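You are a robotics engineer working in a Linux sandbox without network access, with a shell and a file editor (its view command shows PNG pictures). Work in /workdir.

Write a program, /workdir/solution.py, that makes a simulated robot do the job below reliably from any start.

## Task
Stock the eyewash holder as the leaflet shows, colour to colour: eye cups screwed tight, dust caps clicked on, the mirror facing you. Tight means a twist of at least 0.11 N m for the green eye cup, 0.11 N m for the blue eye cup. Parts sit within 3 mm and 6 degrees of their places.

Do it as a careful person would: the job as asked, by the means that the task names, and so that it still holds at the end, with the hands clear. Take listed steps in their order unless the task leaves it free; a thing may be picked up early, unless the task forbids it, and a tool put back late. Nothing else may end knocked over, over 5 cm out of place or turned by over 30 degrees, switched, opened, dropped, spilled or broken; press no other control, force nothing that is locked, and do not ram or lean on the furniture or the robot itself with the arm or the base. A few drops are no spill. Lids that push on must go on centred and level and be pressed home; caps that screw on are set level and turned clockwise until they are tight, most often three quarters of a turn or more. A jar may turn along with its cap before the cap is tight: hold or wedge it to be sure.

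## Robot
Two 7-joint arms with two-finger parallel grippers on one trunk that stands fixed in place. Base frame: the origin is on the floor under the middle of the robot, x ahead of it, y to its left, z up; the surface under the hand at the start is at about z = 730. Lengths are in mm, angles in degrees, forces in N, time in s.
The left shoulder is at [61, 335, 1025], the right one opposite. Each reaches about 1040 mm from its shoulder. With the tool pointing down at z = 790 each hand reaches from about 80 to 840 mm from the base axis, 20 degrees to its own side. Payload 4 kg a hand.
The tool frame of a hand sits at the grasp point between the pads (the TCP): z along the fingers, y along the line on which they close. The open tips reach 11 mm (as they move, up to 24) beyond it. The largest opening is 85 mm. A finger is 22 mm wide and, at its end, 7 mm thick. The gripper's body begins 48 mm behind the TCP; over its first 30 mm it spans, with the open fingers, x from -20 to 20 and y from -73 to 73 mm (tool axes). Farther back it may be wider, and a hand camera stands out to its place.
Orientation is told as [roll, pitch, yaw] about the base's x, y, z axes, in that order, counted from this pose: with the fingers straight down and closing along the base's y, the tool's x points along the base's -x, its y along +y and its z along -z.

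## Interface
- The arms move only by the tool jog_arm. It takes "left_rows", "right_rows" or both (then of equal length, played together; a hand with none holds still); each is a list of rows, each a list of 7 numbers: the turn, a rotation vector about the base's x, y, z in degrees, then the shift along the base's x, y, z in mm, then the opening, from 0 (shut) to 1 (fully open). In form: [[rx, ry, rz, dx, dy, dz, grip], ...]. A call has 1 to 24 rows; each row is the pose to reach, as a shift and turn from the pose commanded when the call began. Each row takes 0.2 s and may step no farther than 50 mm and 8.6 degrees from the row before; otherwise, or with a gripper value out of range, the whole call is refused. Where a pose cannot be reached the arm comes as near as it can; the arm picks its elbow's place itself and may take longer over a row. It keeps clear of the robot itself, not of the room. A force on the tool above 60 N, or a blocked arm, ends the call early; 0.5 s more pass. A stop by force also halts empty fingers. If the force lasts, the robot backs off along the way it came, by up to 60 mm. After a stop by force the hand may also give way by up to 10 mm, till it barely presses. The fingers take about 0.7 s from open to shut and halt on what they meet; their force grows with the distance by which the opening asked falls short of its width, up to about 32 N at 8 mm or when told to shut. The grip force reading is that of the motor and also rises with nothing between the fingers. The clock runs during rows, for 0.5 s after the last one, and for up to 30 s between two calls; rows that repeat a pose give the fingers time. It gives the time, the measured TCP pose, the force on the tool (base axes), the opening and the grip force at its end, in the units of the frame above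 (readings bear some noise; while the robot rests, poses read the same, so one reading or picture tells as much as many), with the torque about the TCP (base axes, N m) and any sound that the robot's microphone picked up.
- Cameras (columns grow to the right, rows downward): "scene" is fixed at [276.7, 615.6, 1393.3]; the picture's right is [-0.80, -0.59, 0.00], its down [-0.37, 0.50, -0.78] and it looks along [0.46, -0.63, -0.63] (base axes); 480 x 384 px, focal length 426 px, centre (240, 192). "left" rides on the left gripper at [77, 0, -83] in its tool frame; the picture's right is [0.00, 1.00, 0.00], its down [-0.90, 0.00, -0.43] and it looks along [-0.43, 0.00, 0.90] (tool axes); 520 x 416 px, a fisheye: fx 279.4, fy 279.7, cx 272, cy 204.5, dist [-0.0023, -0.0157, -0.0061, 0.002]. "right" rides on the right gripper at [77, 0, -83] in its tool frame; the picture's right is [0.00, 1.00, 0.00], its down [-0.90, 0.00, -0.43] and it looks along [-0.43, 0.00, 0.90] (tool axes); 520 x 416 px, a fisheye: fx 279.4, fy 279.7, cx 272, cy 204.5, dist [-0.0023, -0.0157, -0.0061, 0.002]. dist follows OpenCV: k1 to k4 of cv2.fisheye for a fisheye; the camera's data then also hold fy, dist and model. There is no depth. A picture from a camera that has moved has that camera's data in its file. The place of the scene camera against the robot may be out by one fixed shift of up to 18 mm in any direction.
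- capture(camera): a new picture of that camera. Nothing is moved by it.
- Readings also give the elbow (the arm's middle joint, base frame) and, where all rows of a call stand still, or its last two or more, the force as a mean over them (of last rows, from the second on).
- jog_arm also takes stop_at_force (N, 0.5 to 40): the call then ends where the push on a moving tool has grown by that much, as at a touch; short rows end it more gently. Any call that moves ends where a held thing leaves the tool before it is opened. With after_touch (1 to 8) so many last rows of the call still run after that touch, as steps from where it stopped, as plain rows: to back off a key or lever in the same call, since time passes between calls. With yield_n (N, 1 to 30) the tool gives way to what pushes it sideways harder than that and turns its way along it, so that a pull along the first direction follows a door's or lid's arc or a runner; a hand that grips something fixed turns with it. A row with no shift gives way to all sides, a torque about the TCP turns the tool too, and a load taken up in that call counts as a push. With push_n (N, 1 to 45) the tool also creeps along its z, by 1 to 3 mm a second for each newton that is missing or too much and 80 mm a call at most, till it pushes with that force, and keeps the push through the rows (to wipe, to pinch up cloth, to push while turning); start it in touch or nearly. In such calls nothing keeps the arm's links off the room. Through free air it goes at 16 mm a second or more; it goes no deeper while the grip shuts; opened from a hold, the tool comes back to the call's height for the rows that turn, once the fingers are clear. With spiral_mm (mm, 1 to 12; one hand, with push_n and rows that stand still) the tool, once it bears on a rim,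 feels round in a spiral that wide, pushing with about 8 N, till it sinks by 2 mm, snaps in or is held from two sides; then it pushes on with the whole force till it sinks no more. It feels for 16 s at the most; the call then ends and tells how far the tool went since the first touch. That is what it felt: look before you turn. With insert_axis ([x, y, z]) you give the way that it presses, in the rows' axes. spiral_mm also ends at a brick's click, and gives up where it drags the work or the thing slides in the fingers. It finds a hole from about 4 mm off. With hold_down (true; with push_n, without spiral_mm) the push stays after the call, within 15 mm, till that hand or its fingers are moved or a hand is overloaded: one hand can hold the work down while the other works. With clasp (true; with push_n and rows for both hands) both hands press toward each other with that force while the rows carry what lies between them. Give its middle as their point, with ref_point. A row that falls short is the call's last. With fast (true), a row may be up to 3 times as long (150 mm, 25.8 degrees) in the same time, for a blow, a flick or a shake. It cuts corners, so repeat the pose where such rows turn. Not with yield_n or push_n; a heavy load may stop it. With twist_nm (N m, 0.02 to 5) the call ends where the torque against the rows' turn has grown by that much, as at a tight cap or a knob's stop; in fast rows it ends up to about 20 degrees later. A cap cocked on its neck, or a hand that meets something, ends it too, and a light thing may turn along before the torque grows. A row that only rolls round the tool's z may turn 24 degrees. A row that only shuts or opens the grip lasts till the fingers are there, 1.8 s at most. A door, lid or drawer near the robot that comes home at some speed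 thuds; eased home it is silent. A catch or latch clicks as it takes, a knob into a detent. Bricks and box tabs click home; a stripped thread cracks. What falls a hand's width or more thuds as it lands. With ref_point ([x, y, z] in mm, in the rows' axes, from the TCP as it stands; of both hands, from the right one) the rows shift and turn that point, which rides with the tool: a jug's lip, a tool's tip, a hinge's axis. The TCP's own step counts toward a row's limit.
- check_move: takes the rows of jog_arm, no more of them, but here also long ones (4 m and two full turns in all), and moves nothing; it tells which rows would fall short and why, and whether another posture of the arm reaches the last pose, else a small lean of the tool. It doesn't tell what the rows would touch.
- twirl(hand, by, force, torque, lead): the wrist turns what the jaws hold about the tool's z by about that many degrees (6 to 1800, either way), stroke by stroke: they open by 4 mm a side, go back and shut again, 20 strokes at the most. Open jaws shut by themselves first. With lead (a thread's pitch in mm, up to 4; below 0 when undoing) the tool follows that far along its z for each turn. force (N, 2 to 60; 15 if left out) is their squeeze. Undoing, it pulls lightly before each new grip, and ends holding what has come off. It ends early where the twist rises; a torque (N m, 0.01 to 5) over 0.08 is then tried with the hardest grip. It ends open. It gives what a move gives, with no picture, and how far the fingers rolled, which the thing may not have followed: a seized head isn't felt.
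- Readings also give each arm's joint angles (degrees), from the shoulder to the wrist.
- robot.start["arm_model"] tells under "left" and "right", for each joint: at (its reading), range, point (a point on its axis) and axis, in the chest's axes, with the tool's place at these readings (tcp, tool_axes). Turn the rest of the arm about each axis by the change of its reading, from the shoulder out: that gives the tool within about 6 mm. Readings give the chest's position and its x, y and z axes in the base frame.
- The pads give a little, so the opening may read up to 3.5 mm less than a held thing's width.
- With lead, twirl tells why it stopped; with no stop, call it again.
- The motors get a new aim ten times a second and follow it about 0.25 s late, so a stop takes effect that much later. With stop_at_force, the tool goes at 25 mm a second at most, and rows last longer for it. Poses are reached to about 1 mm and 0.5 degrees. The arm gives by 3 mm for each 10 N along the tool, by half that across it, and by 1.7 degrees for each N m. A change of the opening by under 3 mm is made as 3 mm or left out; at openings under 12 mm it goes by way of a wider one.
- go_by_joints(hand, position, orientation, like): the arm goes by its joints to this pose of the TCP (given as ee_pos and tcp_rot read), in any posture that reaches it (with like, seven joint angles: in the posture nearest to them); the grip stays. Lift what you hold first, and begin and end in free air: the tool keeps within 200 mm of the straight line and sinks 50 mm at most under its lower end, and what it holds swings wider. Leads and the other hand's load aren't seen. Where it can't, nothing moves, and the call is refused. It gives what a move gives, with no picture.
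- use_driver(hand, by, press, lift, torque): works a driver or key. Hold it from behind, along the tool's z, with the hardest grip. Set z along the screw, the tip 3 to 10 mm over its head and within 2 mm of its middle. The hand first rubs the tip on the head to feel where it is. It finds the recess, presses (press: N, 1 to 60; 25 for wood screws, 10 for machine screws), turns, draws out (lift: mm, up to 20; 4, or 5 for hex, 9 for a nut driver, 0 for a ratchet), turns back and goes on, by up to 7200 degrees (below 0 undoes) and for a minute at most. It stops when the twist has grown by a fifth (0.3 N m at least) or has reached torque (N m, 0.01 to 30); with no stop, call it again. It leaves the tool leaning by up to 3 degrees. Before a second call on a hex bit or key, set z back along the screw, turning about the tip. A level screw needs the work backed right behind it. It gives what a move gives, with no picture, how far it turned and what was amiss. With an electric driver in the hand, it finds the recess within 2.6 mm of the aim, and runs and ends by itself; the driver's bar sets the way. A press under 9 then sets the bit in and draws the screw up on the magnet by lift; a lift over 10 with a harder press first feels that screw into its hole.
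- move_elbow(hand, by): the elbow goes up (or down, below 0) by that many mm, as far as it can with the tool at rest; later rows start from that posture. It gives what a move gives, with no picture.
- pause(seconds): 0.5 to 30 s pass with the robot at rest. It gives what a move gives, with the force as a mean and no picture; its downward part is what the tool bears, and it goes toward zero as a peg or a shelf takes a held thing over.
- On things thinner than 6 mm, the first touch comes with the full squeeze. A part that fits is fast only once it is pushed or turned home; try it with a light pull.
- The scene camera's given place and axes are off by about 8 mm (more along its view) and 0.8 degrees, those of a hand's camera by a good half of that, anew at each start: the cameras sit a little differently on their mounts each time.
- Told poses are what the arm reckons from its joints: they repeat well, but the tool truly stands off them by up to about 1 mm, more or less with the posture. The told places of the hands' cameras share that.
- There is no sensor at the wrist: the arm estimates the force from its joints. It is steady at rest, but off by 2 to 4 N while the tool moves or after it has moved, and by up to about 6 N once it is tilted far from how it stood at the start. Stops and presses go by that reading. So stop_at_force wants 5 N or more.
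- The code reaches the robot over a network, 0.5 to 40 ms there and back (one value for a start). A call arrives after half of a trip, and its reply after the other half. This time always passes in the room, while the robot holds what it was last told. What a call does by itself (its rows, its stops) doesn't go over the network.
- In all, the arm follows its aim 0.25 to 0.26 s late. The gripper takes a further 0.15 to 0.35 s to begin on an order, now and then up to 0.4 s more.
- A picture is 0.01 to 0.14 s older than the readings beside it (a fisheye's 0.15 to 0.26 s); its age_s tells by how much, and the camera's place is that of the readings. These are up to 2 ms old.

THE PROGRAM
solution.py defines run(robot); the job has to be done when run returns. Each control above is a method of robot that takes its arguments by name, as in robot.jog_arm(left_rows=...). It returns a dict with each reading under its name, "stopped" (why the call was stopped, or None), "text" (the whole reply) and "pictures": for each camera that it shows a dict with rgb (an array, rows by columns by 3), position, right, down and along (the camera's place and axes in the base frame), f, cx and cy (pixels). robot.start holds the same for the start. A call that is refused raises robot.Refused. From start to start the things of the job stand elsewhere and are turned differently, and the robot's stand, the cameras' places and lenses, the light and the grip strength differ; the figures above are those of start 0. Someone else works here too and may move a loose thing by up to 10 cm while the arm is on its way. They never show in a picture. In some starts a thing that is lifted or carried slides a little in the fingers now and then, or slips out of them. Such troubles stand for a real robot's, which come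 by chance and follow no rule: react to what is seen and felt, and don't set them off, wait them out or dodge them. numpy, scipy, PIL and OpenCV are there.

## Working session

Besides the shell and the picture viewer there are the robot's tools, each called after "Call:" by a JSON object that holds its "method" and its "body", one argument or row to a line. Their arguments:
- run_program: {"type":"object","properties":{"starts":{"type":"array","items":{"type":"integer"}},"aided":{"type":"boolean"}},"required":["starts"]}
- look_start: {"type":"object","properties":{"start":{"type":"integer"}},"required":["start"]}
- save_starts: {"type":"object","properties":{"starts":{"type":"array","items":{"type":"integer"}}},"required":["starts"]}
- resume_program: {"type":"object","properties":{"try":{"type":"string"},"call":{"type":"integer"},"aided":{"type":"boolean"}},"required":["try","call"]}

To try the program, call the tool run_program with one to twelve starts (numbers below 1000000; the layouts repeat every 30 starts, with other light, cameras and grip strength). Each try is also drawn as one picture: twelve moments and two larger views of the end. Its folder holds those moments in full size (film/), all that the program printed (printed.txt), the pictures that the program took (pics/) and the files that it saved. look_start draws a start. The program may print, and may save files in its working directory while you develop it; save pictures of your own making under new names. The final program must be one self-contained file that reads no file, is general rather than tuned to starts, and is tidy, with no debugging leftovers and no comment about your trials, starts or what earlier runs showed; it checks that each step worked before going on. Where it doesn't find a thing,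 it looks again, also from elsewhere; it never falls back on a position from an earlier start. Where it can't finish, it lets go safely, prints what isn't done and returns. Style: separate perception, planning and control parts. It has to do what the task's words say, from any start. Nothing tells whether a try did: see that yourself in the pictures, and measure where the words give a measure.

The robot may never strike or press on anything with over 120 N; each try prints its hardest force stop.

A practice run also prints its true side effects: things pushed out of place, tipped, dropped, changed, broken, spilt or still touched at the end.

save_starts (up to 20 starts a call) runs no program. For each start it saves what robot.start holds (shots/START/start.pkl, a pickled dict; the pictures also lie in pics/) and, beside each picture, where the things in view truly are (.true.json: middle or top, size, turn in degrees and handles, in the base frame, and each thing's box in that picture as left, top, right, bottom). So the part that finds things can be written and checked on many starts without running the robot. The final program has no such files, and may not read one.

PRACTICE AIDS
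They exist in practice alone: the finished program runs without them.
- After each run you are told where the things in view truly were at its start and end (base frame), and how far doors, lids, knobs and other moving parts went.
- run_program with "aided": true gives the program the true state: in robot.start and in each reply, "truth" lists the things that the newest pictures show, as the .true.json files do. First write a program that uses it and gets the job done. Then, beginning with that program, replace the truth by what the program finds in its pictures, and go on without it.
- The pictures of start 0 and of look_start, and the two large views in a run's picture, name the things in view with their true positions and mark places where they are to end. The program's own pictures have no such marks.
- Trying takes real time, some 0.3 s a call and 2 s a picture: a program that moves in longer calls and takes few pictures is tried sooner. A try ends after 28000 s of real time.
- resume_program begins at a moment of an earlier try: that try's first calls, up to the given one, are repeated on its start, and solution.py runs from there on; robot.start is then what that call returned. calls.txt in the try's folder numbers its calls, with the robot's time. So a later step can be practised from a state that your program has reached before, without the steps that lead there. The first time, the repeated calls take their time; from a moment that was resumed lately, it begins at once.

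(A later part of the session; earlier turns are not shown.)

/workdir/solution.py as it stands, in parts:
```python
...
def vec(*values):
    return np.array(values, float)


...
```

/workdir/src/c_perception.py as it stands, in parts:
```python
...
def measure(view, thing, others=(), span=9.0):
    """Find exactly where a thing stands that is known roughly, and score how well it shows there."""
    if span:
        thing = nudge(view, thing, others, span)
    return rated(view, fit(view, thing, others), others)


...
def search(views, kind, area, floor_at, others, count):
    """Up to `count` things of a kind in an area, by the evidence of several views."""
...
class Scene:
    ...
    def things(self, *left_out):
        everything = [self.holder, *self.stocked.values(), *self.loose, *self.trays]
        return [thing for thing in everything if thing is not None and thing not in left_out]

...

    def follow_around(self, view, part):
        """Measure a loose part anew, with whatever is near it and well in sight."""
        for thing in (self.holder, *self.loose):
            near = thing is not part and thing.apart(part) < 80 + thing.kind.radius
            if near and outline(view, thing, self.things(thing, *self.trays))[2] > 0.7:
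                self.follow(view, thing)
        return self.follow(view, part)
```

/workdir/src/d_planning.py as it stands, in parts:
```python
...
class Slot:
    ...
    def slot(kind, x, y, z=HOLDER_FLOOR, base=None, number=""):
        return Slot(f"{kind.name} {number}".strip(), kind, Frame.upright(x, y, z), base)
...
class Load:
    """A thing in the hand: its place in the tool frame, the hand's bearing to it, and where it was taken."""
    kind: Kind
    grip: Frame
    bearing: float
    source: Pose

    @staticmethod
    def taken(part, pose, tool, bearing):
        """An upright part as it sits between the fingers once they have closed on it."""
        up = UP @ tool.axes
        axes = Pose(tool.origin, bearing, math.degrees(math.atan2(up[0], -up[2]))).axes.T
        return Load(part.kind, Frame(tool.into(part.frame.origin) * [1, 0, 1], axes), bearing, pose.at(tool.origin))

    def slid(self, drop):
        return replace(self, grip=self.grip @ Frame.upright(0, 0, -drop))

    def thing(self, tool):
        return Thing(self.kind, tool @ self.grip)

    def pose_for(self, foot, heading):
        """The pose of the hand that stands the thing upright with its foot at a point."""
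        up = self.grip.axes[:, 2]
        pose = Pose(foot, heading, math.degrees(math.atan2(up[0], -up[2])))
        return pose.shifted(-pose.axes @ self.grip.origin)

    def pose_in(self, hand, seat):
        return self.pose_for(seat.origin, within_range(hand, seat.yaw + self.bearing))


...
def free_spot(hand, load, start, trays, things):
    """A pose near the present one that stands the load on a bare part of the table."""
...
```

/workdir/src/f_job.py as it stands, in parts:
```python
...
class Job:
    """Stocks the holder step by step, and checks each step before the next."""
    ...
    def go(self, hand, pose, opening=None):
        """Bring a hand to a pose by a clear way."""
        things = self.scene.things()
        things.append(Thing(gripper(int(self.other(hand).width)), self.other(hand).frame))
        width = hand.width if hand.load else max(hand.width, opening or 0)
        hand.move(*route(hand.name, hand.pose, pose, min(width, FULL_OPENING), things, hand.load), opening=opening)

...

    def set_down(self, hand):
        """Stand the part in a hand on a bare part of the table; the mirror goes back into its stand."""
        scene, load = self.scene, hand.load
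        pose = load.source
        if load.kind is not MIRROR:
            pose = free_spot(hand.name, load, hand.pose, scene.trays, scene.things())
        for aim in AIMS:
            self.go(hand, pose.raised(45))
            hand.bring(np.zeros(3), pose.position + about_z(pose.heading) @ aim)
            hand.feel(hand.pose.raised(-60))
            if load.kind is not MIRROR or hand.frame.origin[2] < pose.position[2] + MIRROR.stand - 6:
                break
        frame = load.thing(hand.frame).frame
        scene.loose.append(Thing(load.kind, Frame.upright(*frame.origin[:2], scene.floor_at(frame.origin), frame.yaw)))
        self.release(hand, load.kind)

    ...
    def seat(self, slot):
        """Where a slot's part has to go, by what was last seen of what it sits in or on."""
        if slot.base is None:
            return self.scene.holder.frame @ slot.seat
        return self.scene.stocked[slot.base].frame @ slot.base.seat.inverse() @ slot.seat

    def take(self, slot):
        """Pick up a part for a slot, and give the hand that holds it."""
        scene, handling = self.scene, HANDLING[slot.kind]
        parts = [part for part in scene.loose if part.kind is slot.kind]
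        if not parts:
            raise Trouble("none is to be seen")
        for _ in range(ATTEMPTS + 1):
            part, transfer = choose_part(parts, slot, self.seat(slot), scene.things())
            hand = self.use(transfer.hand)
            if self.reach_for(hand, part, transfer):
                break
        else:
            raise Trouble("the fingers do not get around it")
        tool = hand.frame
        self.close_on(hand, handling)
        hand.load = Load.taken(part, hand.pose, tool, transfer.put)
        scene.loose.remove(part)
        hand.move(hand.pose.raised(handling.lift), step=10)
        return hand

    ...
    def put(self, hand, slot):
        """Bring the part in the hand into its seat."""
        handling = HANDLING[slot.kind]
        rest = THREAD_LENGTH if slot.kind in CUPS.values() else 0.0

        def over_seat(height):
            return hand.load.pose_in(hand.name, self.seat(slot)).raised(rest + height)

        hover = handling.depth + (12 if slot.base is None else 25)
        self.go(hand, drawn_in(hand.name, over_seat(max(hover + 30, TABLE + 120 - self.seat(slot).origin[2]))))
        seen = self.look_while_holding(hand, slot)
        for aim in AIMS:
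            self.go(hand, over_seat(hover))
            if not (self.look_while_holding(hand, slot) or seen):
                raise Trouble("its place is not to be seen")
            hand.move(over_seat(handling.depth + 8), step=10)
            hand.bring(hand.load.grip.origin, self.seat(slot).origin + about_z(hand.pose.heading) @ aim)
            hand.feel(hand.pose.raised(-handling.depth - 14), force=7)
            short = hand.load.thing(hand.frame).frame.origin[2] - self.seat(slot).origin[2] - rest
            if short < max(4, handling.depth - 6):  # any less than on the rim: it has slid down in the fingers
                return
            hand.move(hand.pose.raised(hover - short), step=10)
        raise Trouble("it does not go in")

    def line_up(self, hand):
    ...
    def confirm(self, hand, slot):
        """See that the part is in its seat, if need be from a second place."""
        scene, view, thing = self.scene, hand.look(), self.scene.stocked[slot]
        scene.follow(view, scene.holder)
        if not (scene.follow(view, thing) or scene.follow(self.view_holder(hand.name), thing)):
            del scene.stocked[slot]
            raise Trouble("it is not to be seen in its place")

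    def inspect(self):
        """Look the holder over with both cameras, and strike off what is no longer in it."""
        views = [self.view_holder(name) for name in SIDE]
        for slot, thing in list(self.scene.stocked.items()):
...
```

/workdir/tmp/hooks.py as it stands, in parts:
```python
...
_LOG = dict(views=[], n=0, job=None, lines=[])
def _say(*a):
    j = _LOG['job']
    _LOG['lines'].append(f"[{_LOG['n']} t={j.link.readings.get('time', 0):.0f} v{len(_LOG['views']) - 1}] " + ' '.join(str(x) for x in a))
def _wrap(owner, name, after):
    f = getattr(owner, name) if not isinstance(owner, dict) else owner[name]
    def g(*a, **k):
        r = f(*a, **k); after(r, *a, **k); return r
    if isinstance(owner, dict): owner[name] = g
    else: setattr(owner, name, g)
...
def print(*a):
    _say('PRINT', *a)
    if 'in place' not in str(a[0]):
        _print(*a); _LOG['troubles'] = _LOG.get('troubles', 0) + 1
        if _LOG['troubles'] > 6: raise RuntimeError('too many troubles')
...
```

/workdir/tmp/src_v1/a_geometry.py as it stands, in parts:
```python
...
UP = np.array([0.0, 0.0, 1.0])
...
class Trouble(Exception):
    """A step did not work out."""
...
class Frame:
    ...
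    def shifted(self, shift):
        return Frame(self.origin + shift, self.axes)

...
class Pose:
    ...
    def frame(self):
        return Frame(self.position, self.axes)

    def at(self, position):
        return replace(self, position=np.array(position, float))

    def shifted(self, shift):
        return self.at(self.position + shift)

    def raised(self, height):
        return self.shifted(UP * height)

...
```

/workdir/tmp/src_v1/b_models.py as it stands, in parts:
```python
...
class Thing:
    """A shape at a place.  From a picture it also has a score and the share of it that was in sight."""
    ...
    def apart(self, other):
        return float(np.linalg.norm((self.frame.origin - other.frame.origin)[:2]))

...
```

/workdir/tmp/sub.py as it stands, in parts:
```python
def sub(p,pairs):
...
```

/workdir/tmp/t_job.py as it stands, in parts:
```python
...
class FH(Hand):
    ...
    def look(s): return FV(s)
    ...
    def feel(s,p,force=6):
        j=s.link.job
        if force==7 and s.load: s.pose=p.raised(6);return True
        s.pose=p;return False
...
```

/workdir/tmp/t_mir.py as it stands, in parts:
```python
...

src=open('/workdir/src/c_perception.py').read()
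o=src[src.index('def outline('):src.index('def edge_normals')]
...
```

```bash
cd /workdir && n=$(grep -n "choose eye pad" runs/034_start637/log.txt | head -1 | cut -d: -f1); sed -n "$n,$((n+45))p" runs/034_start637/log.txt | cut -c1-180; for s in 631 650; do n=$(grep -n "choose eye pad" runs/034_start$s/log.txt | head -1 | cut -d: -f1); sed -n "$n,$((n+18))p" runs/034_start$s/log.txt | grep -E "feel|TRUE|PRINT" | cut -c1-180; done
```

```text
[900 t=1263 v144] choose eye pad pack [552.3 274.  734. ] Transfer(hand='left', pitch=35, take=90, put=90, cost=np.float64(6.801283618497216))
[903 t=1267 v145]   follow mirror True score 0.03 sight 1.00 [600.2 252.9 734. ] d [-25.4  45.2] yaw -101.4
[903 t=1267 v145]   follow eye pad pack True score 0.91 sight 1.00 [552.5 273.4 734. ] d [ 0.2 -0.6] yaw -99.5
[905 t=1271 v145]   feel left False target [548.2 274.1 793.9] at [548.4 274.6 793.6] F [-2.8, -2.0, 0.8]
[911 t=1276 v146]   bring miss [0.  0.4] cmd-meas [-0.2  0.3 -0.2]
[912 t=1277 v146]   grip left 44.5 -> 47.5
[916 t=1282 v147]   TRUE eye pad pack off(tool) [-0.2  0.6  0.4] dz -0.4 tilt 0 w 47.5
[916 t=1282 v147]   follow holder True score 0.63 sight 0.57 [581.8 -62.8 730. ] d [ 0.5 -0.3] yaw -89.9
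[916 t=1282 v147]   inhand True
[919 t=1285 v148]   TRUE eye pad pack off(tool) [-0.7 -0.5 -0. ] dz -0.4 tilt 0 w 47.5
[919 t=1285 v148]   follow holder True score 0.64 sight 0.54 [581.3 -62.9 730. ] d [-0.5 -0.1] yaw -89.9
[919 t=1285 v148]   inhand True
[923 t=1289 v148]   bring miss [-0.2 -0.2] cmd-meas [ 0.  -0.1  0.1]
[924 t=1290 v148]   feel left True target [532.2  52.5 792.1] at [532.9  52.3 816.3] F [-1.7, -1.9, 0.6]
[928 t=1294 v149]   TRUE eye pad pack off(tool) [ 4.8  0.4 -7.6] dz 9.0 tilt 1 w 47.5
[928 t=1294 v149]   follow holder True score 0.63 sight 0.56 [581.3 -63.2 730. ] d [-0.  -0.3] yaw -90.0
[928 t=1294 v149]   inhand True
[933 t=1299 v149]   bring miss [ 0.3 -0.9] cmd-meas [ 1.1 -0.7  0.1]
[934 t=1301 v149]   feel left True target [532.6  52.5 792.1] at [532.6  52.3 808. ] F [-1.9, -0.7, 0.1]
[935 t=1302 v149]   grip left 58 -> 58.0
[938 t=1305 v150]   follow holder True score 0.61 sight 0.62 [581.5 -63.  730. ] d [0.3 0.2] yaw -89.9
[938 t=1305 v150]   follow eye pad pack True score 0.50 sight 0.90 [536.8  39.7 738. ] d [ 0.4 -9.3] yaw -89.8
[938 t=1305 v150] PRINT The eye pad pack 1 is in place.
[941 t=1308 v151]   follow holder True score 0.57 sight 0.72 [582.  -62.7 730. ] d [0.4 0.3] yaw -89.9
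[946 t=1315 v152]   follow holder True score 0.61 sight 0.72 [581.8 -62.  730. ] d [-0.2  0.8] yaw -89.9
[946 t=1315 v152]   inspect green bottle score 0.44 sight 0.68 False
[946 t=1315 v152]   inspect blue bottle score 0.40 sight 0.68 False
[946 t=1315 v152]   inspect green eye cup score 0.82 sight 0.23 False
[946 t=1315 v152]   inspect blue eye cup score 0.69 sight 0.16 False
[946 t=1315 v152]   inspect green dust cap score 0.67 sight 1.00 False
[946 t=1315 v152]   inspect blue dust cap score 0.61 sight 1.00 False
[946 t=1315 v152]   inspect yellow pod score 0.56 sight 0.99 False
[946 t=1315 v152]   inspect pink pod score 0.66 sight 0.99 False
[946 t=1315 v152]   inspect eye pad pack score 0.49 sight 0.66 False
[968 t=1340 v158] survey [('holder', [582.0, -62.0], -90, 1.0), ('green bottle', [599.0, 49.0], -90, 1.0), ('blue bottle', [599.0, -174.0], -90, 1.0), ('green eye cup', [599.0, 49.
[968 t=1340 v158] choose mirror [ 573.  -325.4  734. ] Transfer(hand='right', pitch=0, take=180, put=180, cost=10.57401491227844)
[971 t=1346 v159]   follow mirror False score 0.15 sight 1.00 [ 573.  -325.4  734. ] d [0. 0.] yaw -98.8
[971 t=1346 v159] PRINT mirror: it is not where it was.
[972 t=1349 v159]   feel right False target [ 573.  -325.4  954.4] at [ 573.3 -324.9  955.1] F [2.1, 2.6, 1.5]
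[992 t=1372 v165] survey [('holder', [582.0, -62.0], -90, 1.0), ('green bottle', [599.0, 49.0], -90, 1.0), ('blue bottle', [599.0, -174.0], -90, 1.0), ('green eye cup', [599.0, 49.
[992 t=1372 v165] choose mirror [ 573.  -325.4  734. ] Transfer(hand='right', pitch=0, take=180, put=180, cost=10.573977690012136)
[995 t=1378 v166]   follow mirror True score 0.28 sight 1.00 [ 569.7 -336.9  734. ] d [ -3.3 -11.5] yaw -96.2
[995 t=1378 v166] choose mirror [ 569.7 -336.9  734. ] Transfer(hand='right', pitch=0, take=180, put=180, cost=10.587189749071324)
[999 t=1381 v167]   follow mirror True score 0.44 sight 1.00 [ 572.4 -347.7  734. ] d [  2.8 -10.8] yaw -95.3
[999 t=1381 v167] choose mirror [ 572.4 -347.7  734. ] Transfer(hand='right', pitch=0, take=180, put=180, cost=10.591453669302506)
[1002 t=1383 v168]   follow mirror True score 0.40 sight 1.00 [ 572.5 -352.1  734. ] d [ 0.1 -4.4] yaw -95.2
[960 t=1331 v164]   feel left False target [598.5 397.3 793.3] at [598.3 396.7 793.1] F [1.6, 0.5, 0.7]
[971 t=1344 v166]   TRUE eye pad pack off(tool) [-2.1 -0.2  4.9] dz -5.1 tilt 4 w 47.4
[974 t=1346 v167]   TRUE eye pad pack off(tool) [-2.5  0.1  4.8] dz -5.2 tilt 4 w 47.4
[978 t=1350 v167]   feel left True target [530.9 136.2 791.6] at [531.5 135.6 827.2] F [0.3, -0.1, 0.3]
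[982 t=1354 v168]   TRUE eye pad pack off(tool) [-1.9  0.1  4.1] dz -4.3 tilt 3 w 47.7
[988 t=1360 v168]   feel left True target [531.5 134.7 791.6] at [530.6 135.5 825.6] F [0.1, -0.6, 0.5]
[989 t=1361 v168] PRINT eye pad pack 1: it does not go in.
[828 t=1212 v138]   feel left False target [547.7 226.9 793.3] at [548.1 226.7 793.2] F [-1.2, -0.4, -2.3]
[839 t=1222 v140]   TRUE eye pad pack off(tool) [-0.1 -0.1 -0.2] dz 0.1 tilt 0 w 47.2
[842 t=1226 v141]   TRUE eye pad pack off(tool) [-0.5 -0.3 -0.3] dz -0.1 tilt 0 w 47.2
[848 t=1232 v141]   feel left True target [530.9  33.3 791.1] at [530.9  32.5 820.8] F [0.3, 0.1, 0.2]
[853 t=1237 v142]   TRUE eye pad pack off(tool) [-0.4 -0.6 -1. ] dz 0.5 tilt 1 w 47.2
[859 t=1243 v142]   feel left True target [531.   32.3 791.1] at [532.2  32.2 820.3] F [0.2, -1.5, -2.3]
[860 t=1244 v142] PRINT eye pad pack 1: it does not go in.
```

```bash
cd /workdir && cat > tmp/q.py <<'E'
import glob,re,collections,numpy as np
np.set_printoptions(suppress=True,precision=1,linewidth=200)
D=collections.defaultdict(list);S=collections.defaultdict(list);N=collections.defaultdict(list)
for f in sorted(glob.glob('runs/02[789]*/log.txt')+glob.glob('runs/03[0-3]*/log.txt')):
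    L=open(f).read().split('\n')
    for i,l in enumerate(L):
        m=re.search(r'PRINT The (.*?)( \d)? is in place',l)
        if not m: continue
        k=m.group(1); kk=k.replace('green ','').replace('blue ','').replace('yellow ','').replace('pink ','')
        for j in range(i-1,i-6,-1):
            mm=re.search(r'follow '+k+r' (\w+) score ([\d.]+) sight ([\d.]+).* d \[(.*?)\]',L[j])
            if mm: D[kk].append((np.hypot(*map(float,mm.group(4).split())),float(mm.group(2)),float(mm.group(3)),f[5:-8]));break
        j=i
        while 'choose' not in L[j]: j-=1
        seg=L[j:i]; h=[n for n,x in enumerate(seg) if 'inhand' in x]
        N[kk].append(len(h)-1)
        x=[x for x in seg[h[-1]:] if 'feel' in x][0]
        t,a=[float(z.split()[2]) for z in re.findall(r'\[([-\d. ]+)\]',x)[:2]]
        S[kk].append(a-t-6)
for k in D:
    print(k,len(D[k]),'worst d',[(round(a,1),b,c,d) for a,b,c,d in sorted(D[k])[-4:]],'\n   aims',collections.Counter(N[k]),'short',np.sort(S[k])[[0,1,2,len(S[k])//2,-5,-4,-3,-2,-1]])
E
python tmp/q.py
```

```text
bottle 73 worst d [(np.float64(0.7), 0.47, 1.0, '033_start617'), (np.float64(0.7), 0.44, 1.0, '031_start307'), (np.float64(0.7), 0.5, 0.98, '029_start126'), (np.float64(0.7), 0.57, 1.0, '028_start13')] 
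   aims Counter({1: 73}) short [-0.6 -0.6 -0.5  0.3  0.9  0.9  0.9  1.2  1.4]
eye cup 73 worst d [(np.float64(1.3), 0.61, 0.93, '033_start618'), (np.float64(1.4), 0.61, 0.93, '029_start121'), (np.float64(1.4), 0.64, 0.93, '033_start608'), (np.float64(1.4), 0.52, 0.93, '028_start24')] 
   aims Counter({1: 70, 3: 2, 2: 1}) short [-1.3 -0.6 -0.5  0.2  0.6  0.6  0.7  0.7  3.8]
dust cap 73 worst d [(np.float64(1.2), 0.8, 0.8, '027_start24'), (np.float64(1.4), 0.8, 0.81, '033_start624'), (np.float64(1.5), 0.83, 0.8, '033_start617'), (np.float64(4.6), 0.78, 0.81, '027_start9')] 
   aims Counter({1: 69, 3: 2, 2: 2}) short [-0.4  0.   0.   1.   1.6  1.6  1.6  3.   3.9]
mirror 37 worst d [(np.float64(0.9), 0.77, 0.93, '028_start13'), (np.float64(1.0), 0.75, 0.91, '033_start627'), (np.float64(1.1), 0.76, 0.94, '029_start124'), (np.float64(1.1), 0.76, 0.9, '033_start626')] 
   aims Counter({1: 35, 2: 2}) short [-0.4 -0.4 -0.4  0.   0.3  0.3  0.8  3.7  6.3]
pod 288 worst d [(np.float64(0.6), 0.73, 0.99, '033_start626'), (np.float64(0.7), 0.62, 1.0, '029_start131'), (np.float64(0.7), 0.67, 0.98, '028_start26'), (np.float64(0.7), 0.73, 0.98, '029_start131')] 
   aims Counter({1: 278, 2: 7, 5: 2, 3: 1}) short [-3.6 -1.  -0.8  0.   1.2  1.4  2.   2.   2.8]
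eye pad pack 70 worst d [(np.float64(1.4), 0.95, 1.0, '028_start22'), (np.float64(1.4), 0.98, 1.0, '029_start130'), (np.float64(1.4), 0.97, 1.0, '028_start29'), (np.float64(1.6), 0.92, 1.0, '028_start22')] 
   aims Counter({1: 68, 2: 2}) short [-3.1 -1.7 -1.5 -0.2  0.4  0.4  0.5  1.1  1.3]
```

```bash
cd /workdir && cat tmp/sub.py && grep -n "source" src/*.py tmp/t_job.py tmp/hooks.py; python - <<'E'
import sys; sys.path.insert(0,'tmp')
from sub import sub
sub('d_planning.py',[
('''    """A thing in the hand: its place in the tool frame, the hand's bearing to it, and where it was taken."""''',
 '''    """A thing in the hand: its place in the tool frame, and the hand's bearing to it."""'''),
('''    source: Pose
''',''),
('def taken(part, pose, tool, bearing):','def taken(part, tool, bearing):'),
(', axes), bearing, pose.at(tool.origin))',', axes), bearing)'),
])
sub('f_job.py',[
(('    def set_down(self, hand):','        frame = load.thing(hand.frame).frame'),
'''    def set_down(self, hand):
        """Stand the part in a hand on a bare part of the table."""
        scene, load = self.scene, hand.load
        pose = free_spot(hand.name, load, hand.pose, scene.trays, scene.things())
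        self.go(hand, pose.raised(30))
        hand.feel(pose.raised(-25))
'''),
('Load.taken(part, hand.pose, tool, transfer.put)','Load.taken(part, tool, transfer.put)'),
('''            if short < max(4, handling.depth - 6):  # any less than on the rim: it has slid down in the fingers
                return
''','''            if short < max(4, handling.depth - 6):  # any less than on the rim: it has slid down in the fingers
                if handling.squeeze and self.scene.on_rim(hand.look(), Thing(slot.kind, self.seat(slot)), handling.depth):
                    raise Trouble("it stayed on the rim and slid up in the fingers")
                return
'''),
('''            raise Trouble("it is not to be seen in its place")
''','''            raise Trouble("it is not to be seen in its place")
        if slot.base is None and thing.apart(Thing(slot.kind, self.seat(slot))) > 4:
            scene.loose.append(scene.stocked.pop(slot))
            raise Trouble("it sits askew")
'''),
])
sub('c_perception.py',[
('''    def follow_around(self''','''    def on_rim(self, view, thing, depth):
        """Whether a thing shows better on the rim of its seat than down in it."""
        down, up = (measure(view, replace(thing, frame=thing.frame.shifted(UP * rise)), self.things(*self.trays), span=4)
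                    for rise in (0, depth))
        return up.score > down.score

    def follow_around(self'''),
])
E
grep -n "def set_down" -A12 src/f_job.py; awk 'length>120{print FILENAME": "FNR": "length}' src/*.py
```

```text
def sub(p,pairs):
    p='/workdir/src/'+p if '/' not in p else p
    s=open(p).read()
    for a,b in pairs:
        if isinstance(a,tuple):
            i=s.index(a[0]);j=s.index(a[1],i) if a[1] else len(s);s=s[:i]+b+s[j:]
        else:
            assert s.count(a)==1,(p,a,s.count(a));s=s.replace(a,b)
    open(p,'w').write(s)
src/d_planning.py:129:    source: Pose
src/f_job.py:107:        pose = load.source
104:    def set_down(self, hand):
105-        """Stand the part in a hand on a bare part of the table."""
106-        scene, load = self.scene, hand.load
107-        pose = free_spot(hand.name, load, hand.pose, scene.trays, scene.things())
108-        self.go(hand, pose.raised(30))
109-        hand.feel(pose.raised(-25))
110-        frame = load.thing(hand.frame).frame
111-        scene.loose.append(Thing(load.kind, Frame.upright(*frame.origin[:2], scene.floor_at(frame.origin), frame.yaw)))
112-        self.release(hand, load.kind)
113-
114-    # ---- Finding things
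115-
116-    def look_from(self, name, poses):
src/c_perception.py: 502: 121
src/f_job.py: 305: 122
```

```bash
cd /workdir && python - <<'E'
import sys; sys.path.insert(0,'tmp')
from sub import sub
sub('c_perception.py',[
(('    def on_rim(self','    def follow_around(self'),'''    def on_rim(self, view, kind, seat, depth):
        """Whether a part shows better on the rim of its seat than down in it."""
        down, up = (measure(view, Thing(kind, seat.shifted(UP * rise)), self.things(*self.trays), span=4)
                    for rise in (0, depth))
        return up.score > down.score

''')])
sub('f_job.py',[('self.scene.on_rim(hand.look(), Thing(slot.kind, self.seat(slot)), handling.depth)','self.scene.on_rim(hand.look(), slot.kind, self.seat(slot), handling.depth)')])
E
awk 'length>120{print FILENAME": "FNR": "length}' src/*.py
cat >> tmp/hooks.py <<'E'
def _rim(r, sc, view, kind, seat, depth):
    ms = [measure(view, Thing(kind, seat.shifted(UP * rise)), sc.things(*sc.trays), span=4) for rise in (0, depth)]
    _say('  on_rim', r, [('%.2f %.2f' % (m.score, m.in_sight), (m.frame.origin - seat.origin)[:2]) for m in ms], [(t['centre'], t['tilt']) for t in _LOG.get('truth') or [] if 'pack' in t['name']])
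_wrap(Scene, 'on_rim', _rim)
E
cat > tmp/hook_fail.py <<'E'

_put = Job.put; _failed = set()
def _p(self, hand, slot):
    global AIMS
    if slot in _failed: return _put(self, hand, slot)
    _failed.add(slot); keep = AIMS; _LOG['troubles'] = 0
    AIMS = [vec(0, 3.5, 0)] * 2 if slot is not self.slots[-1] else [vec(3, 0, 0), vec(0, -3, 0), keep[0]]
    try: _put(self, hand, slot)
    finally: AIMS = keep
Job.put = _p
E
tmp/build.sh "[6,15,16]" && cat tmp/hook_fail.py >> solution.py && python -c "import ast;ast.parse(open('solution.py').read())"
```

```text
2016 solution.py
```

Call:
{"method": "run_program", "body": {
  "starts": [631,637,650,664,673,688],
  "aided": true
}}

```text
start 631: the program ran to its end; ended at 346 s after 275 calls; force stops 0; side effects: none; picture: runs/035_start631/film.png
truly, at the start (base frame, mm): eyewash holder middle [594.0, 20.0, 786.0], turned 41.0 degrees; green eyewash bottle middle [654.0, 308.0, 799.0], turned -88.0 degrees; pink pod middle [498.0, 365.0, 775.0], turned -88.0 degrees; pink pod middle [496.0, 415.0, 775.0], turned -88.0 degrees; pink pod middle [548.0, 367.0, 775.0], turned -88.0 degrees; pink pod middle [546.0, 417.0, 775.0], turned -88.0 degrees; eye pad pack middle [604.0, 397.0, 765.0], turned -88.0 degrees; blue eyewash bottle middle [786.0, -222.0, 795.0], turned 108.0 degrees; yellow pod middle [441.0, -279.0, 775.0], turned -100.0 degrees; yellow pod middle [432.0, -328.0, 775.0], turned -100.0 degrees; yellow pod middle [490.0, -288.0, 775.0], turned -100.0 degrees; yellow pod middle [481.0, -337.0, 775.0], turned -100.0 degrees; eye pad pack middle [542.0, -325.0, 765.0], turned -100.0 degrees; mirror middle [661.0, 404.0, 793.0], turned -88.0 degrees; green eye cup middle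 [582.0, 298.0, 755.0], turned -88.0 degrees; green dust cap middle [508.0, 299.0, 743.0], turned -88.0 degrees
truly, at the end (base frame, mm): eyewash holder middle [582.0, 22.0, 786.0], turned -90.0 degrees; green eyewash bottle middle [654.0, 308.0, 799.0], turned -88.0 degrees; pink pod middle [498.0, 365.0, 775.0], turned -88.0 degrees; pink pod middle [496.0, 415.0, 775.0], turned -88.0 degrees; pink pod middle [548.0, 367.0, 775.0], turned -88.0 degrees; pink pod middle [546.0, 417.0, 775.0], turned -88.0 degrees; eye pad pack middle [536.0, 134.0, 769.0], turned -90.0 degrees; blue eyewash bottle middle [786.0, -222.0, 795.0], turned 108.0 degrees; yellow pod middle [441.0, -279.0, 775.0], turned -100.0 degrees; yellow pod middle [432.0, -328.0, 775.0], turned -100.0 degrees; yellow pod middle [490.0, -288.0, 775.0], turned -100.0 degrees; yellow pod middle [481.0, -337.0, 775.0], turned -100.0 degrees; eye pad pack middle [535.0, -90.0, 769.0], turned -90.0 degrees; mirror middle [626.0, 23.0, 797.0], turned -90.0 degrees; green eye cup middle [582.0, 298.0, 755.0], turned -88.0 degrees; green dust cap middle [508.0, 300.0, 743.0], turned -88.0 degrees
mirror: it does not go in.
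eye pad pack 1: it does not go in.
The holder is stocked.
time 345.9 cpu 17

start 637: the program ran to its end; ended at 644 s after 490 calls; force stops 0; side effects: none; picture: runs/035_start637/film.png
truly, at the start (base frame, mm): eyewash holder middle [592.0, 25.0, 786.0], turned -179.0 degrees; green eyewash bottle middle [715.0, 176.0, 795.0], turned 56.0 degrees; pink pod middle [441.0, 264.0, 775.0], turned -99.0 degrees; pink pod middle [449.0, 313.0, 775.0], turned -99.0 degrees; pink pod middle [490.0, 255.0, 775.0], turned -99.0 degrees; pink pod middle [499.0, 305.0, 775.0], turned -99.0 degrees; eye pad pack middle [552.0, 274.0, 765.0], turned -99.0 degrees; blue eyewash bottle middle [797.0, -260.0, 795.0], turned -175.0 degrees; yellow pod middle [469.0, -371.0, 775.0], turned -95.0 degrees; yellow pod middle [465.0, -421.0, 775.0], turned -95.0 degrees; yellow pod middle [519.0, -375.0, 775.0], turned -95.0 degrees; yellow pod middle [515.0, -425.0, 775.0], turned -95.0 degrees; eye pad pack middle [575.0, -408.0, 765.0], turned -95.0 degrees; mirror middle [609.0, 269.0, 793.0], turned -99.0 degrees; green eye cup middle [510.0, 181.0, 755.0], turned -99.0 degrees; green dust cap middle [438.0, 197.0, 743.0], turned -99.0 degrees
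truly, at the end (base frame, mm): eyewash holder middle [582.0, -64.0, 786.0], turned -90.0 degrees; green eyewash bottle middle [715.0, 176.0, 795.0], turned 56.0 degrees; pink pod middle [441.0, 264.0, 775.0], turned -99.0 degrees; pink pod middle [449.0, 313.0, 775.0], turned -99.0 degrees; pink pod middle [490.0, 255.0, 775.0], turned -99.0 degrees; pink pod middle [499.0, 305.0, 775.0], turned -99.0 degrees; eye pad pack middle [536.0, 47.0, 769.0], turned -90.0 degrees; blue eyewash bottle middle [797.0, -260.0, 795.0], turned -175.0 degrees; yellow pod middle [469.0, -371.0, 775.0], turned -95.0 degrees; yellow pod middle [459.0, -419.0, 776.0], turned -95.0 degrees; yellow pod middle [512.0, -374.0, 776.0], turned -95.0 degrees; yellow pod middle [515.0, -425.0, 775.0], turned -94.0 degrees; eye pad pack middle [535.0, -176.0, 769.0], turned -90.0 degrees; mirror middle [719.0, 13.0, 733.0], turned -87.0 degrees; green eye cup middle [510.0, 181.0, 755.0], turned -99.0 degrees; green dust cap middle [438.0, 197.0, 743.0], turned -99.0 degrees
mirror: it does not go in.
mirror: the fingers closed on 0 mm instead of 6.
mirror: the fingers closed on 0 mm instead of 6.
eye pad pack 1: it does not go in.
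eye pad pack 2: it stayed on the rim and slid up in the fingers.
mirror: it is not where it was.
mirror: it is not where it was.
mirror: it is not where it was.
Not done: mirror
time 644.2 cpu 31

start 650: the program ran to its end; ended at 523 s after 404 calls; force stops 0; side effects: none; picture: runs/035_start650/film.png
truly, at the start (base frame, mm): eyewash holder middle [616.0, -154.0, 786.0], turned -19.0 degrees; green eyewash bottle middle [719.0, 73.0, 795.0], turned 115.0 degrees; pink pod middle [445.0, 198.0, 775.0], turned -90.0 degrees; pink pod middle [445.0, 248.0, 775.0], turned -90.0 degrees; pink pod middle [495.0, 198.0, 775.0], turned -90.0 degrees; pink pod middle [495.0, 248.0, 775.0], turned -90.0 degrees; eye pad pack middle [553.0, 227.0, 765.0], turned -90.0 degrees; blue eyewash bottle middle [669.0, -376.0, 799.0], turned -101.0 degrees; yellow pod middle [505.0, -409.0, 775.0], turned -101.0 degrees; yellow pod middle [496.0, -458.0, 775.0], turned -101.0 degrees; yellow pod middle [555.0, -418.0, 775.0], turned -101.0 degrees; yellow pod middle [545.0, -467.0, 775.0], turned -101.0 degrees; eye pad pack middle [606.0, -456.0, 765.0], turned -101.0 degrees; mirror middle [609.0, 232.0, 793.0], turned -90.0 degrees; green eye cup middle [527.0, 129.0, 755.0], turned -90.0 degrees; green dust cap middle [453.0, 132.0, 743.0], turned -90.0 degrees
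truly, at the end (base frame, mm): eyewash holder middle [583.0, -94.0, 786.0], turned -90.0 degrees; green eyewash bottle middle [728.0, 76.0, 795.0], turned 120.0 degrees; pink pod middle [445.0, 198.0, 775.0], turned -90.0 degrees; pink pod middle [444.0, 248.0, 775.0], turned -90.0 degrees; pink pod middle [495.0, 198.0, 775.0], turned -90.0 degrees; pink pod middle [494.0, 248.0, 775.0], turned -90.0 degrees; eye pad pack middle [536.0, 17.0, 769.0], turned -90.0 degrees; blue eyewash bottle middle [669.0, -376.0, 799.0], turned -101.0 degrees; yellow pod middle [505.0, -409.0, 775.0], turned -101.0 degrees; yellow pod middle [496.0, -458.0, 775.0], turned -101.0 degrees; yellow pod middle [555.0, -418.0, 775.0], turned -101.0 degrees; yellow pod middle [545.0, -467.0, 775.0], turned -101.0 degrees; eye pad pack middle [537.0, -206.0, 769.0], turned -90.0 degrees; mirror middle [741.0, 6.0, 733.0], turned -92.0 degrees; green eye cup middle [527.0, 129.0, 755.0], turned -90.0 degrees; green dust cap middle [453.0, 132.0, 743.0], turned -90.0 degrees
mirror: it does not go in.
mirror: no hand can bring it to its place.
mirror: no hand can bring it to its place.
eye pad pack 1: it does not go in.
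mirror: no hand can bring it to its place.
mirror: no hand can bring it to its place.
mirror: no hand can bring it to its place.
Not done: mirror
time 523.2 cpu 27

start 664: the program ran to its end; ended at 638 s after 504 calls; force stops 0; side effects: none; picture: runs/035_start664/film.png
truly, at the start (base frame, mm): eyewash holder middle [672.0, -47.0, 786.0], turned -15.0 degrees; green eyewash bottle middle [831.0, 181.0, 795.0], turned 132.0 degrees; pink pod middle [595.0, 283.0, 775.0], turned -82.0 degrees; pink pod middle [588.0, 332.0, 775.0], turned -82.0 degrees; pink pod middle [644.0, 290.0, 775.0], turned -82.0 degrees; pink pod middle [637.0, 339.0, 775.0], turned -82.0 degrees; eye pad pack middle [698.0, 325.0, 765.0], turned -82.0 degrees; blue eyewash bottle middle [729.0, -253.0, 799.0], turned 113.0 degrees; yellow pod middle [547.0, -309.0, 775.0], turned -98.0 degrees; yellow pod middle [540.0, -359.0, 775.0], turned -98.0 degrees; yellow pod middle [597.0, -316.0, 775.0], turned -98.0 degrees; yellow pod middle [589.0, -366.0, 775.0], turned -98.0 degrees; eye pad pack middle [650.0, -353.0, 765.0], turned -98.0 degrees; mirror middle [756.0, 338.0, 793.0], turned -82.0 degrees; green eye cup middle [685.0, 225.0, 755.0], turned -82.0 degrees; green dust cap middle [612.0, 219.0, 743.0], turned -82.0 degrees
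truly, at the end (base frame, mm): eyewash holder middle [583.0, -17.0, 786.0], turned -90.0 degrees; green eyewash bottle middle [831.0, 181.0, 795.0], turned 132.0 degrees; pink pod middle [595.0, 283.0, 775.0], turned -82.0 degrees; pink pod middle [588.0, 332.0, 775.0], turned -82.0 degrees; pink pod middle [644.0, 290.0, 775.0], turned -85.0 degrees; pink pod middle [637.0, 339.0, 775.0], turned -82.0 degrees; eye pad pack middle [536.0, 95.0, 769.0], turned -90.0 degrees; blue eyewash bottle middle [729.0, -253.0, 799.0], turned 113.0 degrees; yellow pod middle [547.0, -309.0, 775.0], turned -98.0 degrees; yellow pod middle [540.0, -359.0, 775.0], turned -98.0 degrees; yellow pod middle [597.0, -316.0, 775.0], turned -98.0 degrees; yellow pod middle [589.0, -366.0, 775.0], turned -98.0 degrees; eye pad pack middle [537.0, -130.0, 769.0], turned -90.0 degrees; mirror middle [792.0, 59.0, 733.0], turned -90.0 degrees; green eye cup middle [685.0, 225.0, 755.0], turned -82.0 degrees; green dust cap middle [612.0, 219.0, 743.0], turned -82.0 degrees
turning the holder: the fingers closed on 0 mm instead of 8.
mirror: it does not go in.
mirror: the fingers closed on 0 mm instead of 6.
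mirror: the fingers closed on 0 mm instead of 6.
eye pad pack 1: it does not go in.
mirror: the fingers closed on 0 mm instead of 6.
mirror: the fingers do not get around it.
mirror: the fingers closed on 0 mm instead of 6.
Not done: mirror
time 638.0 cpu 35

start 673: the program ran to its end; ended at 339 s after 255 calls; force stops 0; side effects: none; picture: runs/035_start673/film.png
truly, at the start (base frame, mm): eyewash holder middle [633.0, -43.0, 786.0], turned -10.0 degrees; green eyewash bottle middle [752.0, 154.0, 795.0], turned 82.0 degrees; pink pod middle [496.0, 224.0, 775.0], turned -95.0 degrees; pink pod middle [500.0, 274.0, 775.0], turned -95.0 degrees; pink pod middle [546.0, 220.0, 775.0], turned -95.0 degrees; pink pod middle [550.0, 270.0, 775.0], turned -95.0 degrees; eye pad pack middle [606.0, 243.0, 765.0], turned -95.0 degrees; blue eyewash bottle middle [768.0, -252.0, 795.0], turned 162.0 degrees; yellow pod middle [497.0, -440.0, 775.0], turned -76.0 degrees; yellow pod middle [509.0, -489.0, 775.0], turned -76.0 degrees; yellow pod middle [545.0, -428.0, 775.0], turned -76.0 degrees; yellow pod middle [557.0, -476.0, 775.0], turned -76.0 degrees; eye pad pack middle [608.0, -441.0, 765.0], turned -76.0 degrees; mirror middle [663.0, 243.0, 793.0], turned -95.0 degrees; green eye cup middle [572.0, 147.0, 755.0], turned -95.0 degrees; green dust cap middle [499.0, 157.0, 743.0], turned -95.0 degrees
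truly, at the end (base frame, mm): eyewash holder middle [581.0, -79.0, 786.0], turned -90.0 degrees; green eyewash bottle middle [752.0, 154.0, 795.0], turned 82.0 degrees; pink pod middle [496.0, 224.0, 775.0], turned -95.0 degrees; pink pod middle [500.0, 274.0, 775.0], turned -95.0 degrees; pink pod middle [546.0, 220.0, 775.0], turned -95.0 degrees; pink pod middle [550.0, 270.0, 775.0], turned -95.0 degrees; eye pad pack middle [535.0, 33.0, 769.0], turned -90.0 degrees; blue eyewash bottle middle [768.0, -252.0, 795.0], turned 162.0 degrees; yellow pod middle [497.0, -440.0, 775.0], turned -76.0 degrees; yellow pod middle [509.0, -489.0, 775.0], turned -76.0 degrees; yellow pod middle [545.0, -428.0, 775.0], turned -76.0 degrees; yellow pod middle [557.0, -476.0, 775.0], turned -76.0 degrees; eye pad pack middle [534.0, -190.0, 769.0], turned -90.0 degrees; mirror middle [625.0, -80.0, 797.0], turned -90.0 degrees; green eye cup middle [572.0, 147.0, 755.0], turned -95.0 degrees; green dust cap middle [499.0, 157.0, 743.0], turned -95.0 degrees
mirror: it slipped out of the fingers.
eye pad pack 1: it does not go in.
The holder is stocked.
time 339.0 cpu 17

start 688: the program ran to its end; ended at 773 s after 624 calls; force stops 0; side effects: none; picture: runs/035_start688/film.png
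truly, at the start (base frame, mm): eyewash holder middle [735.0, -130.0, 786.0], turned 144.0 degrees; green eyewash bottle middle [934.0, 180.0, 795.0], turned 101.0 degrees; pink pod middle [542.0, 174.0, 775.0], turned -97.0 degrees; pink pod middle [548.0, 224.0, 775.0], turned -97.0 degrees; pink pod middle [592.0, 168.0, 775.0], turned -97.0 degrees; pink pod middle [598.0, 218.0, 775.0], turned -97.0 degrees; eye pad pack middle [653.0, 189.0, 765.0], turned -97.0 degrees; blue eyewash bottle middle [859.0, -423.0, 795.0], turned -12.0 degrees; yellow pod middle [544.0, -456.0, 775.0], turned -89.0 degrees; yellow pod middle [545.0, -506.0, 775.0], turned -89.0 degrees; yellow pod middle [594.0, -454.0, 775.0], turned -89.0 degrees; yellow pod middle [595.0, -504.0, 775.0], turned -89.0 degrees; eye pad pack middle [653.0, -481.0, 765.0], turned -89.0 degrees; mirror middle [709.0, 187.0, 793.0], turned -97.0 degrees; green eye cup middle [615.0, 95.0, 755.0], turned -97.0 degrees; green dust cap middle [542.0, 108.0, 743.0], turned -97.0 degrees
truly, at the end (base frame, mm): eyewash holder middle [582.0, -131.0, 786.0], turned -90.0 degrees; green eyewash bottle middle [934.0, 180.0, 795.0], turned 101.0 degrees; pink pod middle [542.0, 174.0, 775.0], turned -97.0 degrees; pink pod middle [548.0, 224.0, 775.0], turned -97.0 degrees; pink pod middle [591.0, 168.0, 775.0], turned -97.0 degrees; pink pod middle [597.0, 218.0, 775.0], turned -97.0 degrees; eye pad pack middle [669.0, 331.0, 761.0], turned -97.0 degrees; blue eyewash bottle middle [859.0, -423.0, 795.0], turned -12.0 degrees; yellow pod middle [544.0, -456.0, 775.0], turned -89.0 degrees; yellow pod middle [545.0, -506.0, 775.0], turned -89.0 degrees; yellow pod middle [594.0, -454.0, 775.0],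 turned -89.0 degrees; yellow pod middle [595.0, -504.0, 775.0], turned -89.0 degrees; eye pad pack middle [684.0, -44.0, 741.0], turned -90.0 degrees; mirror middle [787.0, -41.0, 733.0], turned -90.0 degrees; green eye cup middle [615.0, 95.0, 755.0], turned -97.0 degrees; green dust cap middle [542.0, 108.0, 743.0], turned -97.0 degrees
mirror: it does not go in.
mirror: the fingers closed on 0 mm instead of 6.
mirror: the fingers closed on 0 mm instead of 6.
eye pad pack 1: it does not go in.
eye pad pack 1: no hand can bring it to its place.
eye pad pack 1: the fingers closed on 44 mm instead of 48.
eye pad pack 2: the fingers closed on 44 mm instead of 48.
eye pad pack 2: the fingers closed on 44 mm instead of 48.
eye pad pack 2: the left hand finds no clear way.
mirror: the fingers do not get around it.
mirror: the fingers closed on 0 mm instead of 6.
mirror: the fingers closed on 0 mm instead of 6.
eye pad pack 1: the fingers closed on 45 mm instead of 48.
eye pad pack 1: the fingers closed on 45 mm instead of 48.
eye pad pack 1: the fingers closed on 45 mm instead of 48.
Cannot go on: too many troubles.
tion.py", line 1991, in print
    if _LOG['troubles'] > 6: raise RuntimeError('too many troubles')
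                             ^^^^^^^^^^^^^^^^^^^^^^^^^^^^^^^^^^^^^^^
RuntimeError: too many troubles

time 773.0 cpu 44
```

```bash
cd /workdir; n=$(grep -n "choose eye pad" runs/035_start688/log.txt | head -1 | cut -d: -f1); sed -n "$n,$((n+75))p" runs/035_start688/log.txt | cut -c1-190
```

```text
[166 t=225 v35] choose eye pad pack [ 654.2 -481.   734. ] Transfer(hand='right', pitch=20, take=90, put=90, cost=np.float64(6.22429052678614))
[169 t=230 v36]   follow eye pad pack True score 0.89 sight 1.00 [ 653.4 -481.6  734. ] d [-0.8 -0.6] yaw -88.6
[171 t=233 v36]   feel right False target [ 650.9 -481.7  794. ] at [ 650.2 -482.4  794.7] F [0.7, -1.9, -1.3]
[177 t=238 v37]   bring miss [ 0.1 -0.6] cmd-meas [-0.1  0.1 -0.6]
[178 t=239 v37]   grip right 44.5 -> 47.5
[182 t=245 v38]   TRUE eye pad pack off(tool) [-1.   0.1 -0.2] dz -0.2 tilt 0 w 47.5
[182 t=245 v38]   follow holder True score 0.70 sight 0.91 [ 582.1 -131.1  730. ] d [-0.3 -0.7] yaw -90.2
[182 t=245 v38]   inhand True
[185 t=248 v39]   TRUE eye pad pack off(tool) [-0.3  0.1 -0.4] dz 0.3 tilt 0 w 47.5
[185 t=248 v39]   follow holder True score 0.48 sight 0.71 [ 581.9 -131.3  730. ] d [-0.2 -0.2] yaw -90.2
[185 t=248 v39]   inhand True
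[190 t=253 v39]   bring miss [0.1 0.6] cmd-meas [-0.3  1.3 -0.5]
[191 t=254 v39]   feel right True target [534.1 -14.7 792.6] at [534.1 -15.  822.1] F [2.2, -0.6, -1.5]
[195 t=258 v40]   TRUE eye pad pack off(tool) [-0.9 -0.6 -1.2] dz 0.8 tilt 1 w 47.5
[195 t=258 v40]   follow holder True score 0.45 sight 0.71 [ 581.7 -131.3  730. ] d [-0.1 -0. ] yaw -90.2
[195 t=258 v40]   inhand True
[198 t=261 v40]   bring miss [ 0.2 -0. ] cmd-meas [ 0.2  0.6 -0.5]
[199 t=262 v40]   feel right True target [534.6 -15.2 792.6] at [534.7 -15.6 821.4] F [-0.9, 0.4, 0.3]
[200 t=263 v40] PRINT eye pad pack 1: it does not go in.
[201 t=266 v40]   feel right False target [534.7 -15.6 878.6] at [534.9 -15.5 878. ] F [-0.5, 0.5, -0.6]
[203 t=272 v40]   feel right True target [725.9 -45.  765.6] at [726.3 -44.9 795.1] F [0.5, -0.3, -1.1]
[204 t=274 v40]   grip right 58 -> 58.0
[227 t=299 v46] survey [('holder', [582.0, -131.0], -90, 1.0), ('eye pad pack', [653.0, 189.0], -97, 0.83), ('mirror', [634.0, 145.0], -97, 0.33), ('eye pad pack', [729.0, -45.0], -90, 1.0),
[227 t=299 v46] choose eye pad pack [729.1 -44.9 730. ] Transfer(hand='right', pitch=20, take=90, put=90, cost=7.126387340726646)
[230 t=304 v47]   follow eye pad pack True score 0.25 sight 1.00 [809.4 -38.3 730. ] d [80.3  6.6] yaw -90.2
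[230 t=304 v47] choose eye pad pack [809.4 -38.3 730. ] Transfer(hand='right', pitch=35, take=90, put=90, cost=4.202236908395712)
[233 t=307 v48]   follow eye pad pack True score 0.07 sight 1.00 [ 941.4 -119.6  730. ] d [132.  -81.2] yaw -22.4
[233 t=307 v48] PRINT eye pad pack 1: no hand can bring it to its place.
[234 t=310 v48]   feel right False target [805.1 -38.3 935. ] at [804.5 -38.7 934.8] F [1.1, 0.1, -2.2]
[256 t=334 v54] survey [('holder', [583.0, -131.0], -90, 1.0), ('eye pad pack', [653.0, 189.0], -97, 0.83), ('mirror', [634.0, 145.0], -97, 0.33), ('eye pad pack', [570.0, 170.0], -82, 0.31)
[256 t=334 v54] choose eye pad pack [570.1 169.7 734. ] Transfer(hand='left', pitch=35, take=90, put=90, cost=4.240897656434486)
[259 t=340 v55]   follow mirror True score 0.42 sight 0.97 [642.1 136.8 734. ] d [ 8.1 -8.2] yaw -101.0
[259 t=340 v55]   follow eye pad pack True score 0.26 sight 1.00 [524.1 192.2 734. ] d [-46.1  22.5] yaw -97.0
[259 t=340 v55] choose eye pad pack [524.1 192.2 734. ] Transfer(hand='left', pitch=35, take=90, put=90, cost=np.float64(4.702019486347853))
[262 t=343 v56]   follow mirror True score 0.42 sight 0.96 [642.6 138.6 734. ] d [0.5 1.8] yaw -105.3
[262 t=343 v56]   follow eye pad pack True score 0.35 sight 1.00 [514.7 196.5 734. ] d [-9.3  4.3] yaw -96.9
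[262 t=343 v56] choose eye pad pack [514.7 196.5 734. ] Transfer(hand='left', pitch=28, take=90, put=90, cost=np.float64(5.1244266494351365))
[266 t=348 v57]   follow mirror True score 0.41 sight 0.95 [643.7 140.6 734. ] d [1.1 2. ] yaw -105.3
[266 t=348 v57]   follow eye pad pack True score 0.32 sight 1.00 [516.9 202.5 734. ] d [2.2 5.9] yaw -96.9
[268 t=352 v57]   feel left False target [513.4 202.9 794.2] at [513.5 202.6 793.8] F [0.1, -1.8, 2.3]
[272 t=354 v58]   bring miss [ 0.2 -0. ] cmd-meas [-0.5  0.5  0.2]
[273 t=356 v58]   grip left 44.5 -> 44.5
[274 t=357 v58]   grip left 64 -> 64.4
[275 t=358 v58] PRINT eye pad pack 1: the fingers closed on 44 mm instead of 48.
[276 t=360 v58]   feel left False target [513.4 200.6 884.2] at [513.6 200.4 884.4] F [0.7, 0.0, -0.6]
[295 t=381 v64] survey [('holder', [583.0, -131.0], -90, 1.0), ('eye pad pack', [653.0, 189.0], -97, 0.83), ('mirror', [644.0, 141.0], -105, 0.33), ('eye pad pack', [518.0, 200.0], -97, 0.31
[295 t=381 v64] choose eye pad pack [517.6 199.6 734. ] Transfer(hand='left', pitch=28, take=90, put=90, cost=np.float64(5.232243556369039))
[298 t=385 v65]   follow mirror True score 0.60 sight 0.92 [648.7 144.  734. ] d [5.  3.4] yaw -96.8
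[298 t=385 v65]   follow eye pad pack True score 0.35 sight 1.00 [516.6 196.7 734. ] d [-1.  -2.9] yaw -97.1
[301 t=390 v65]   feel left False target [513.1 197.1 794.2] at [513.4 198.5 794.7] F [0.9, -1.1, 2.3]
[304 t=392 v66]   bring miss [0.1 0.2] cmd-meas [-0.3 -1.3 -0.6]
[305 t=393 v66]   grip left 44.5 -> 44.5
[306 t=394 v66]   grip left 64 -> 64.4
[307 t=395 v66] PRINT eye pad pack 2: the fingers closed on 44 mm instead of 48.
[308 t=397 v66]   feel left False target [513.1 194.4 884.2] at [513.8 195.4 885.4] F [1.0, -1.1, -1.3]
[327 t=419 v72] survey [('holder', [582.0, -131.0], -90, 1.0), ('eye pad pack', [653.0, 189.0], -97, 0.83), ('mirror', [649.0, 144.0], -97, 0.33), ('eye pad pack', [517.0, 195.0], -97, 0.31)
[327 t=419 v72] choose eye pad pack [517.  195.5 734. ] Transfer(hand='left', pitch=28, take=90, put=90, cost=np.float64(5.1746507904536765))
[331 t=424 v73]   follow mirror True score 0.58 sight 0.91 [648.2 142.3 734. ] d [-0.6 -1.7] yaw -97.0
[331 t=424 v73]   follow eye pad pack True score 0.37 sight 1.00 [516.5 195.7 734. ] d [-0.5  0.2] yaw -96.6
[333 t=428 v73]   feel left False target [513.  196.1 794.2] at [513.2 195.8 793.8] F [1.4, -0.4, 0.1]
[336 t=430 v74]   bring miss [-0.2 -0.1] cmd-meas [-0.3  0.3  0.7]
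[337 t=431 v74]   grip left 44.5 -> 44.5
[338 t=432 v74]   grip left 64 -> 64.4
[339 t=433 v74] PRINT eye pad pack 2: the fingers closed on 44 mm instead of 48.
[340 t=435 v74]   feel left False target [513.1 193.8 884.2] at [513.5 193.6 884.3] F [0.0, -1.4, -1.0]
[360 t=457 v80] survey [('holder', [582.0, -131.0], -90, 1.0), ('eye pad pack', [653.0, 189.0], -97, 0.83), ('eye pad pack', [517.0, 193.0], -97, 0.31), ('mirror', [603.0, -455.0], -86, 0.32
[360 t=457 v80] choose eye pad pack [653.  189.4 734. ] Transfer(hand='left', pitch=42, take=90, put=90, cost=4.56166857336251)
[363 t=463 v81]   follow eye pad pack True score 0.89 sight 1.00 [651.9 189.2 734. ] d [-1.1 -0.2] yaw -97.2
[365 t=466 v81]   feel left False target [646.9 189.8 793.3] at [647.1 189.2 792.4] F [1.1, -0.4, -0.2]
[371 t=471 v82]   bring miss [0.3 0.4] cmd-meas [-0.2  0.5  0.4]
[372 t=472 v82]   grip left 44.5 -> 47.5
[373 t=473 v82] PRINT eye pad pack 2: the left hand finds no clear way.
[374 t=476 v82]   feel left False target [646.3 189.2 858.3] at [646.8 189.6 857.6] F [-0.2, -1.3, -1.1]
[376 t=480 v82]   feel left True target [663.3 330.7 763.9] at [664.3 329.9 791.4] F [0.3, -0.7, 0.5]
[377 t=481 v82]   grip left 58 -> 58.0
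[381 t=496 v82]   posture left
```

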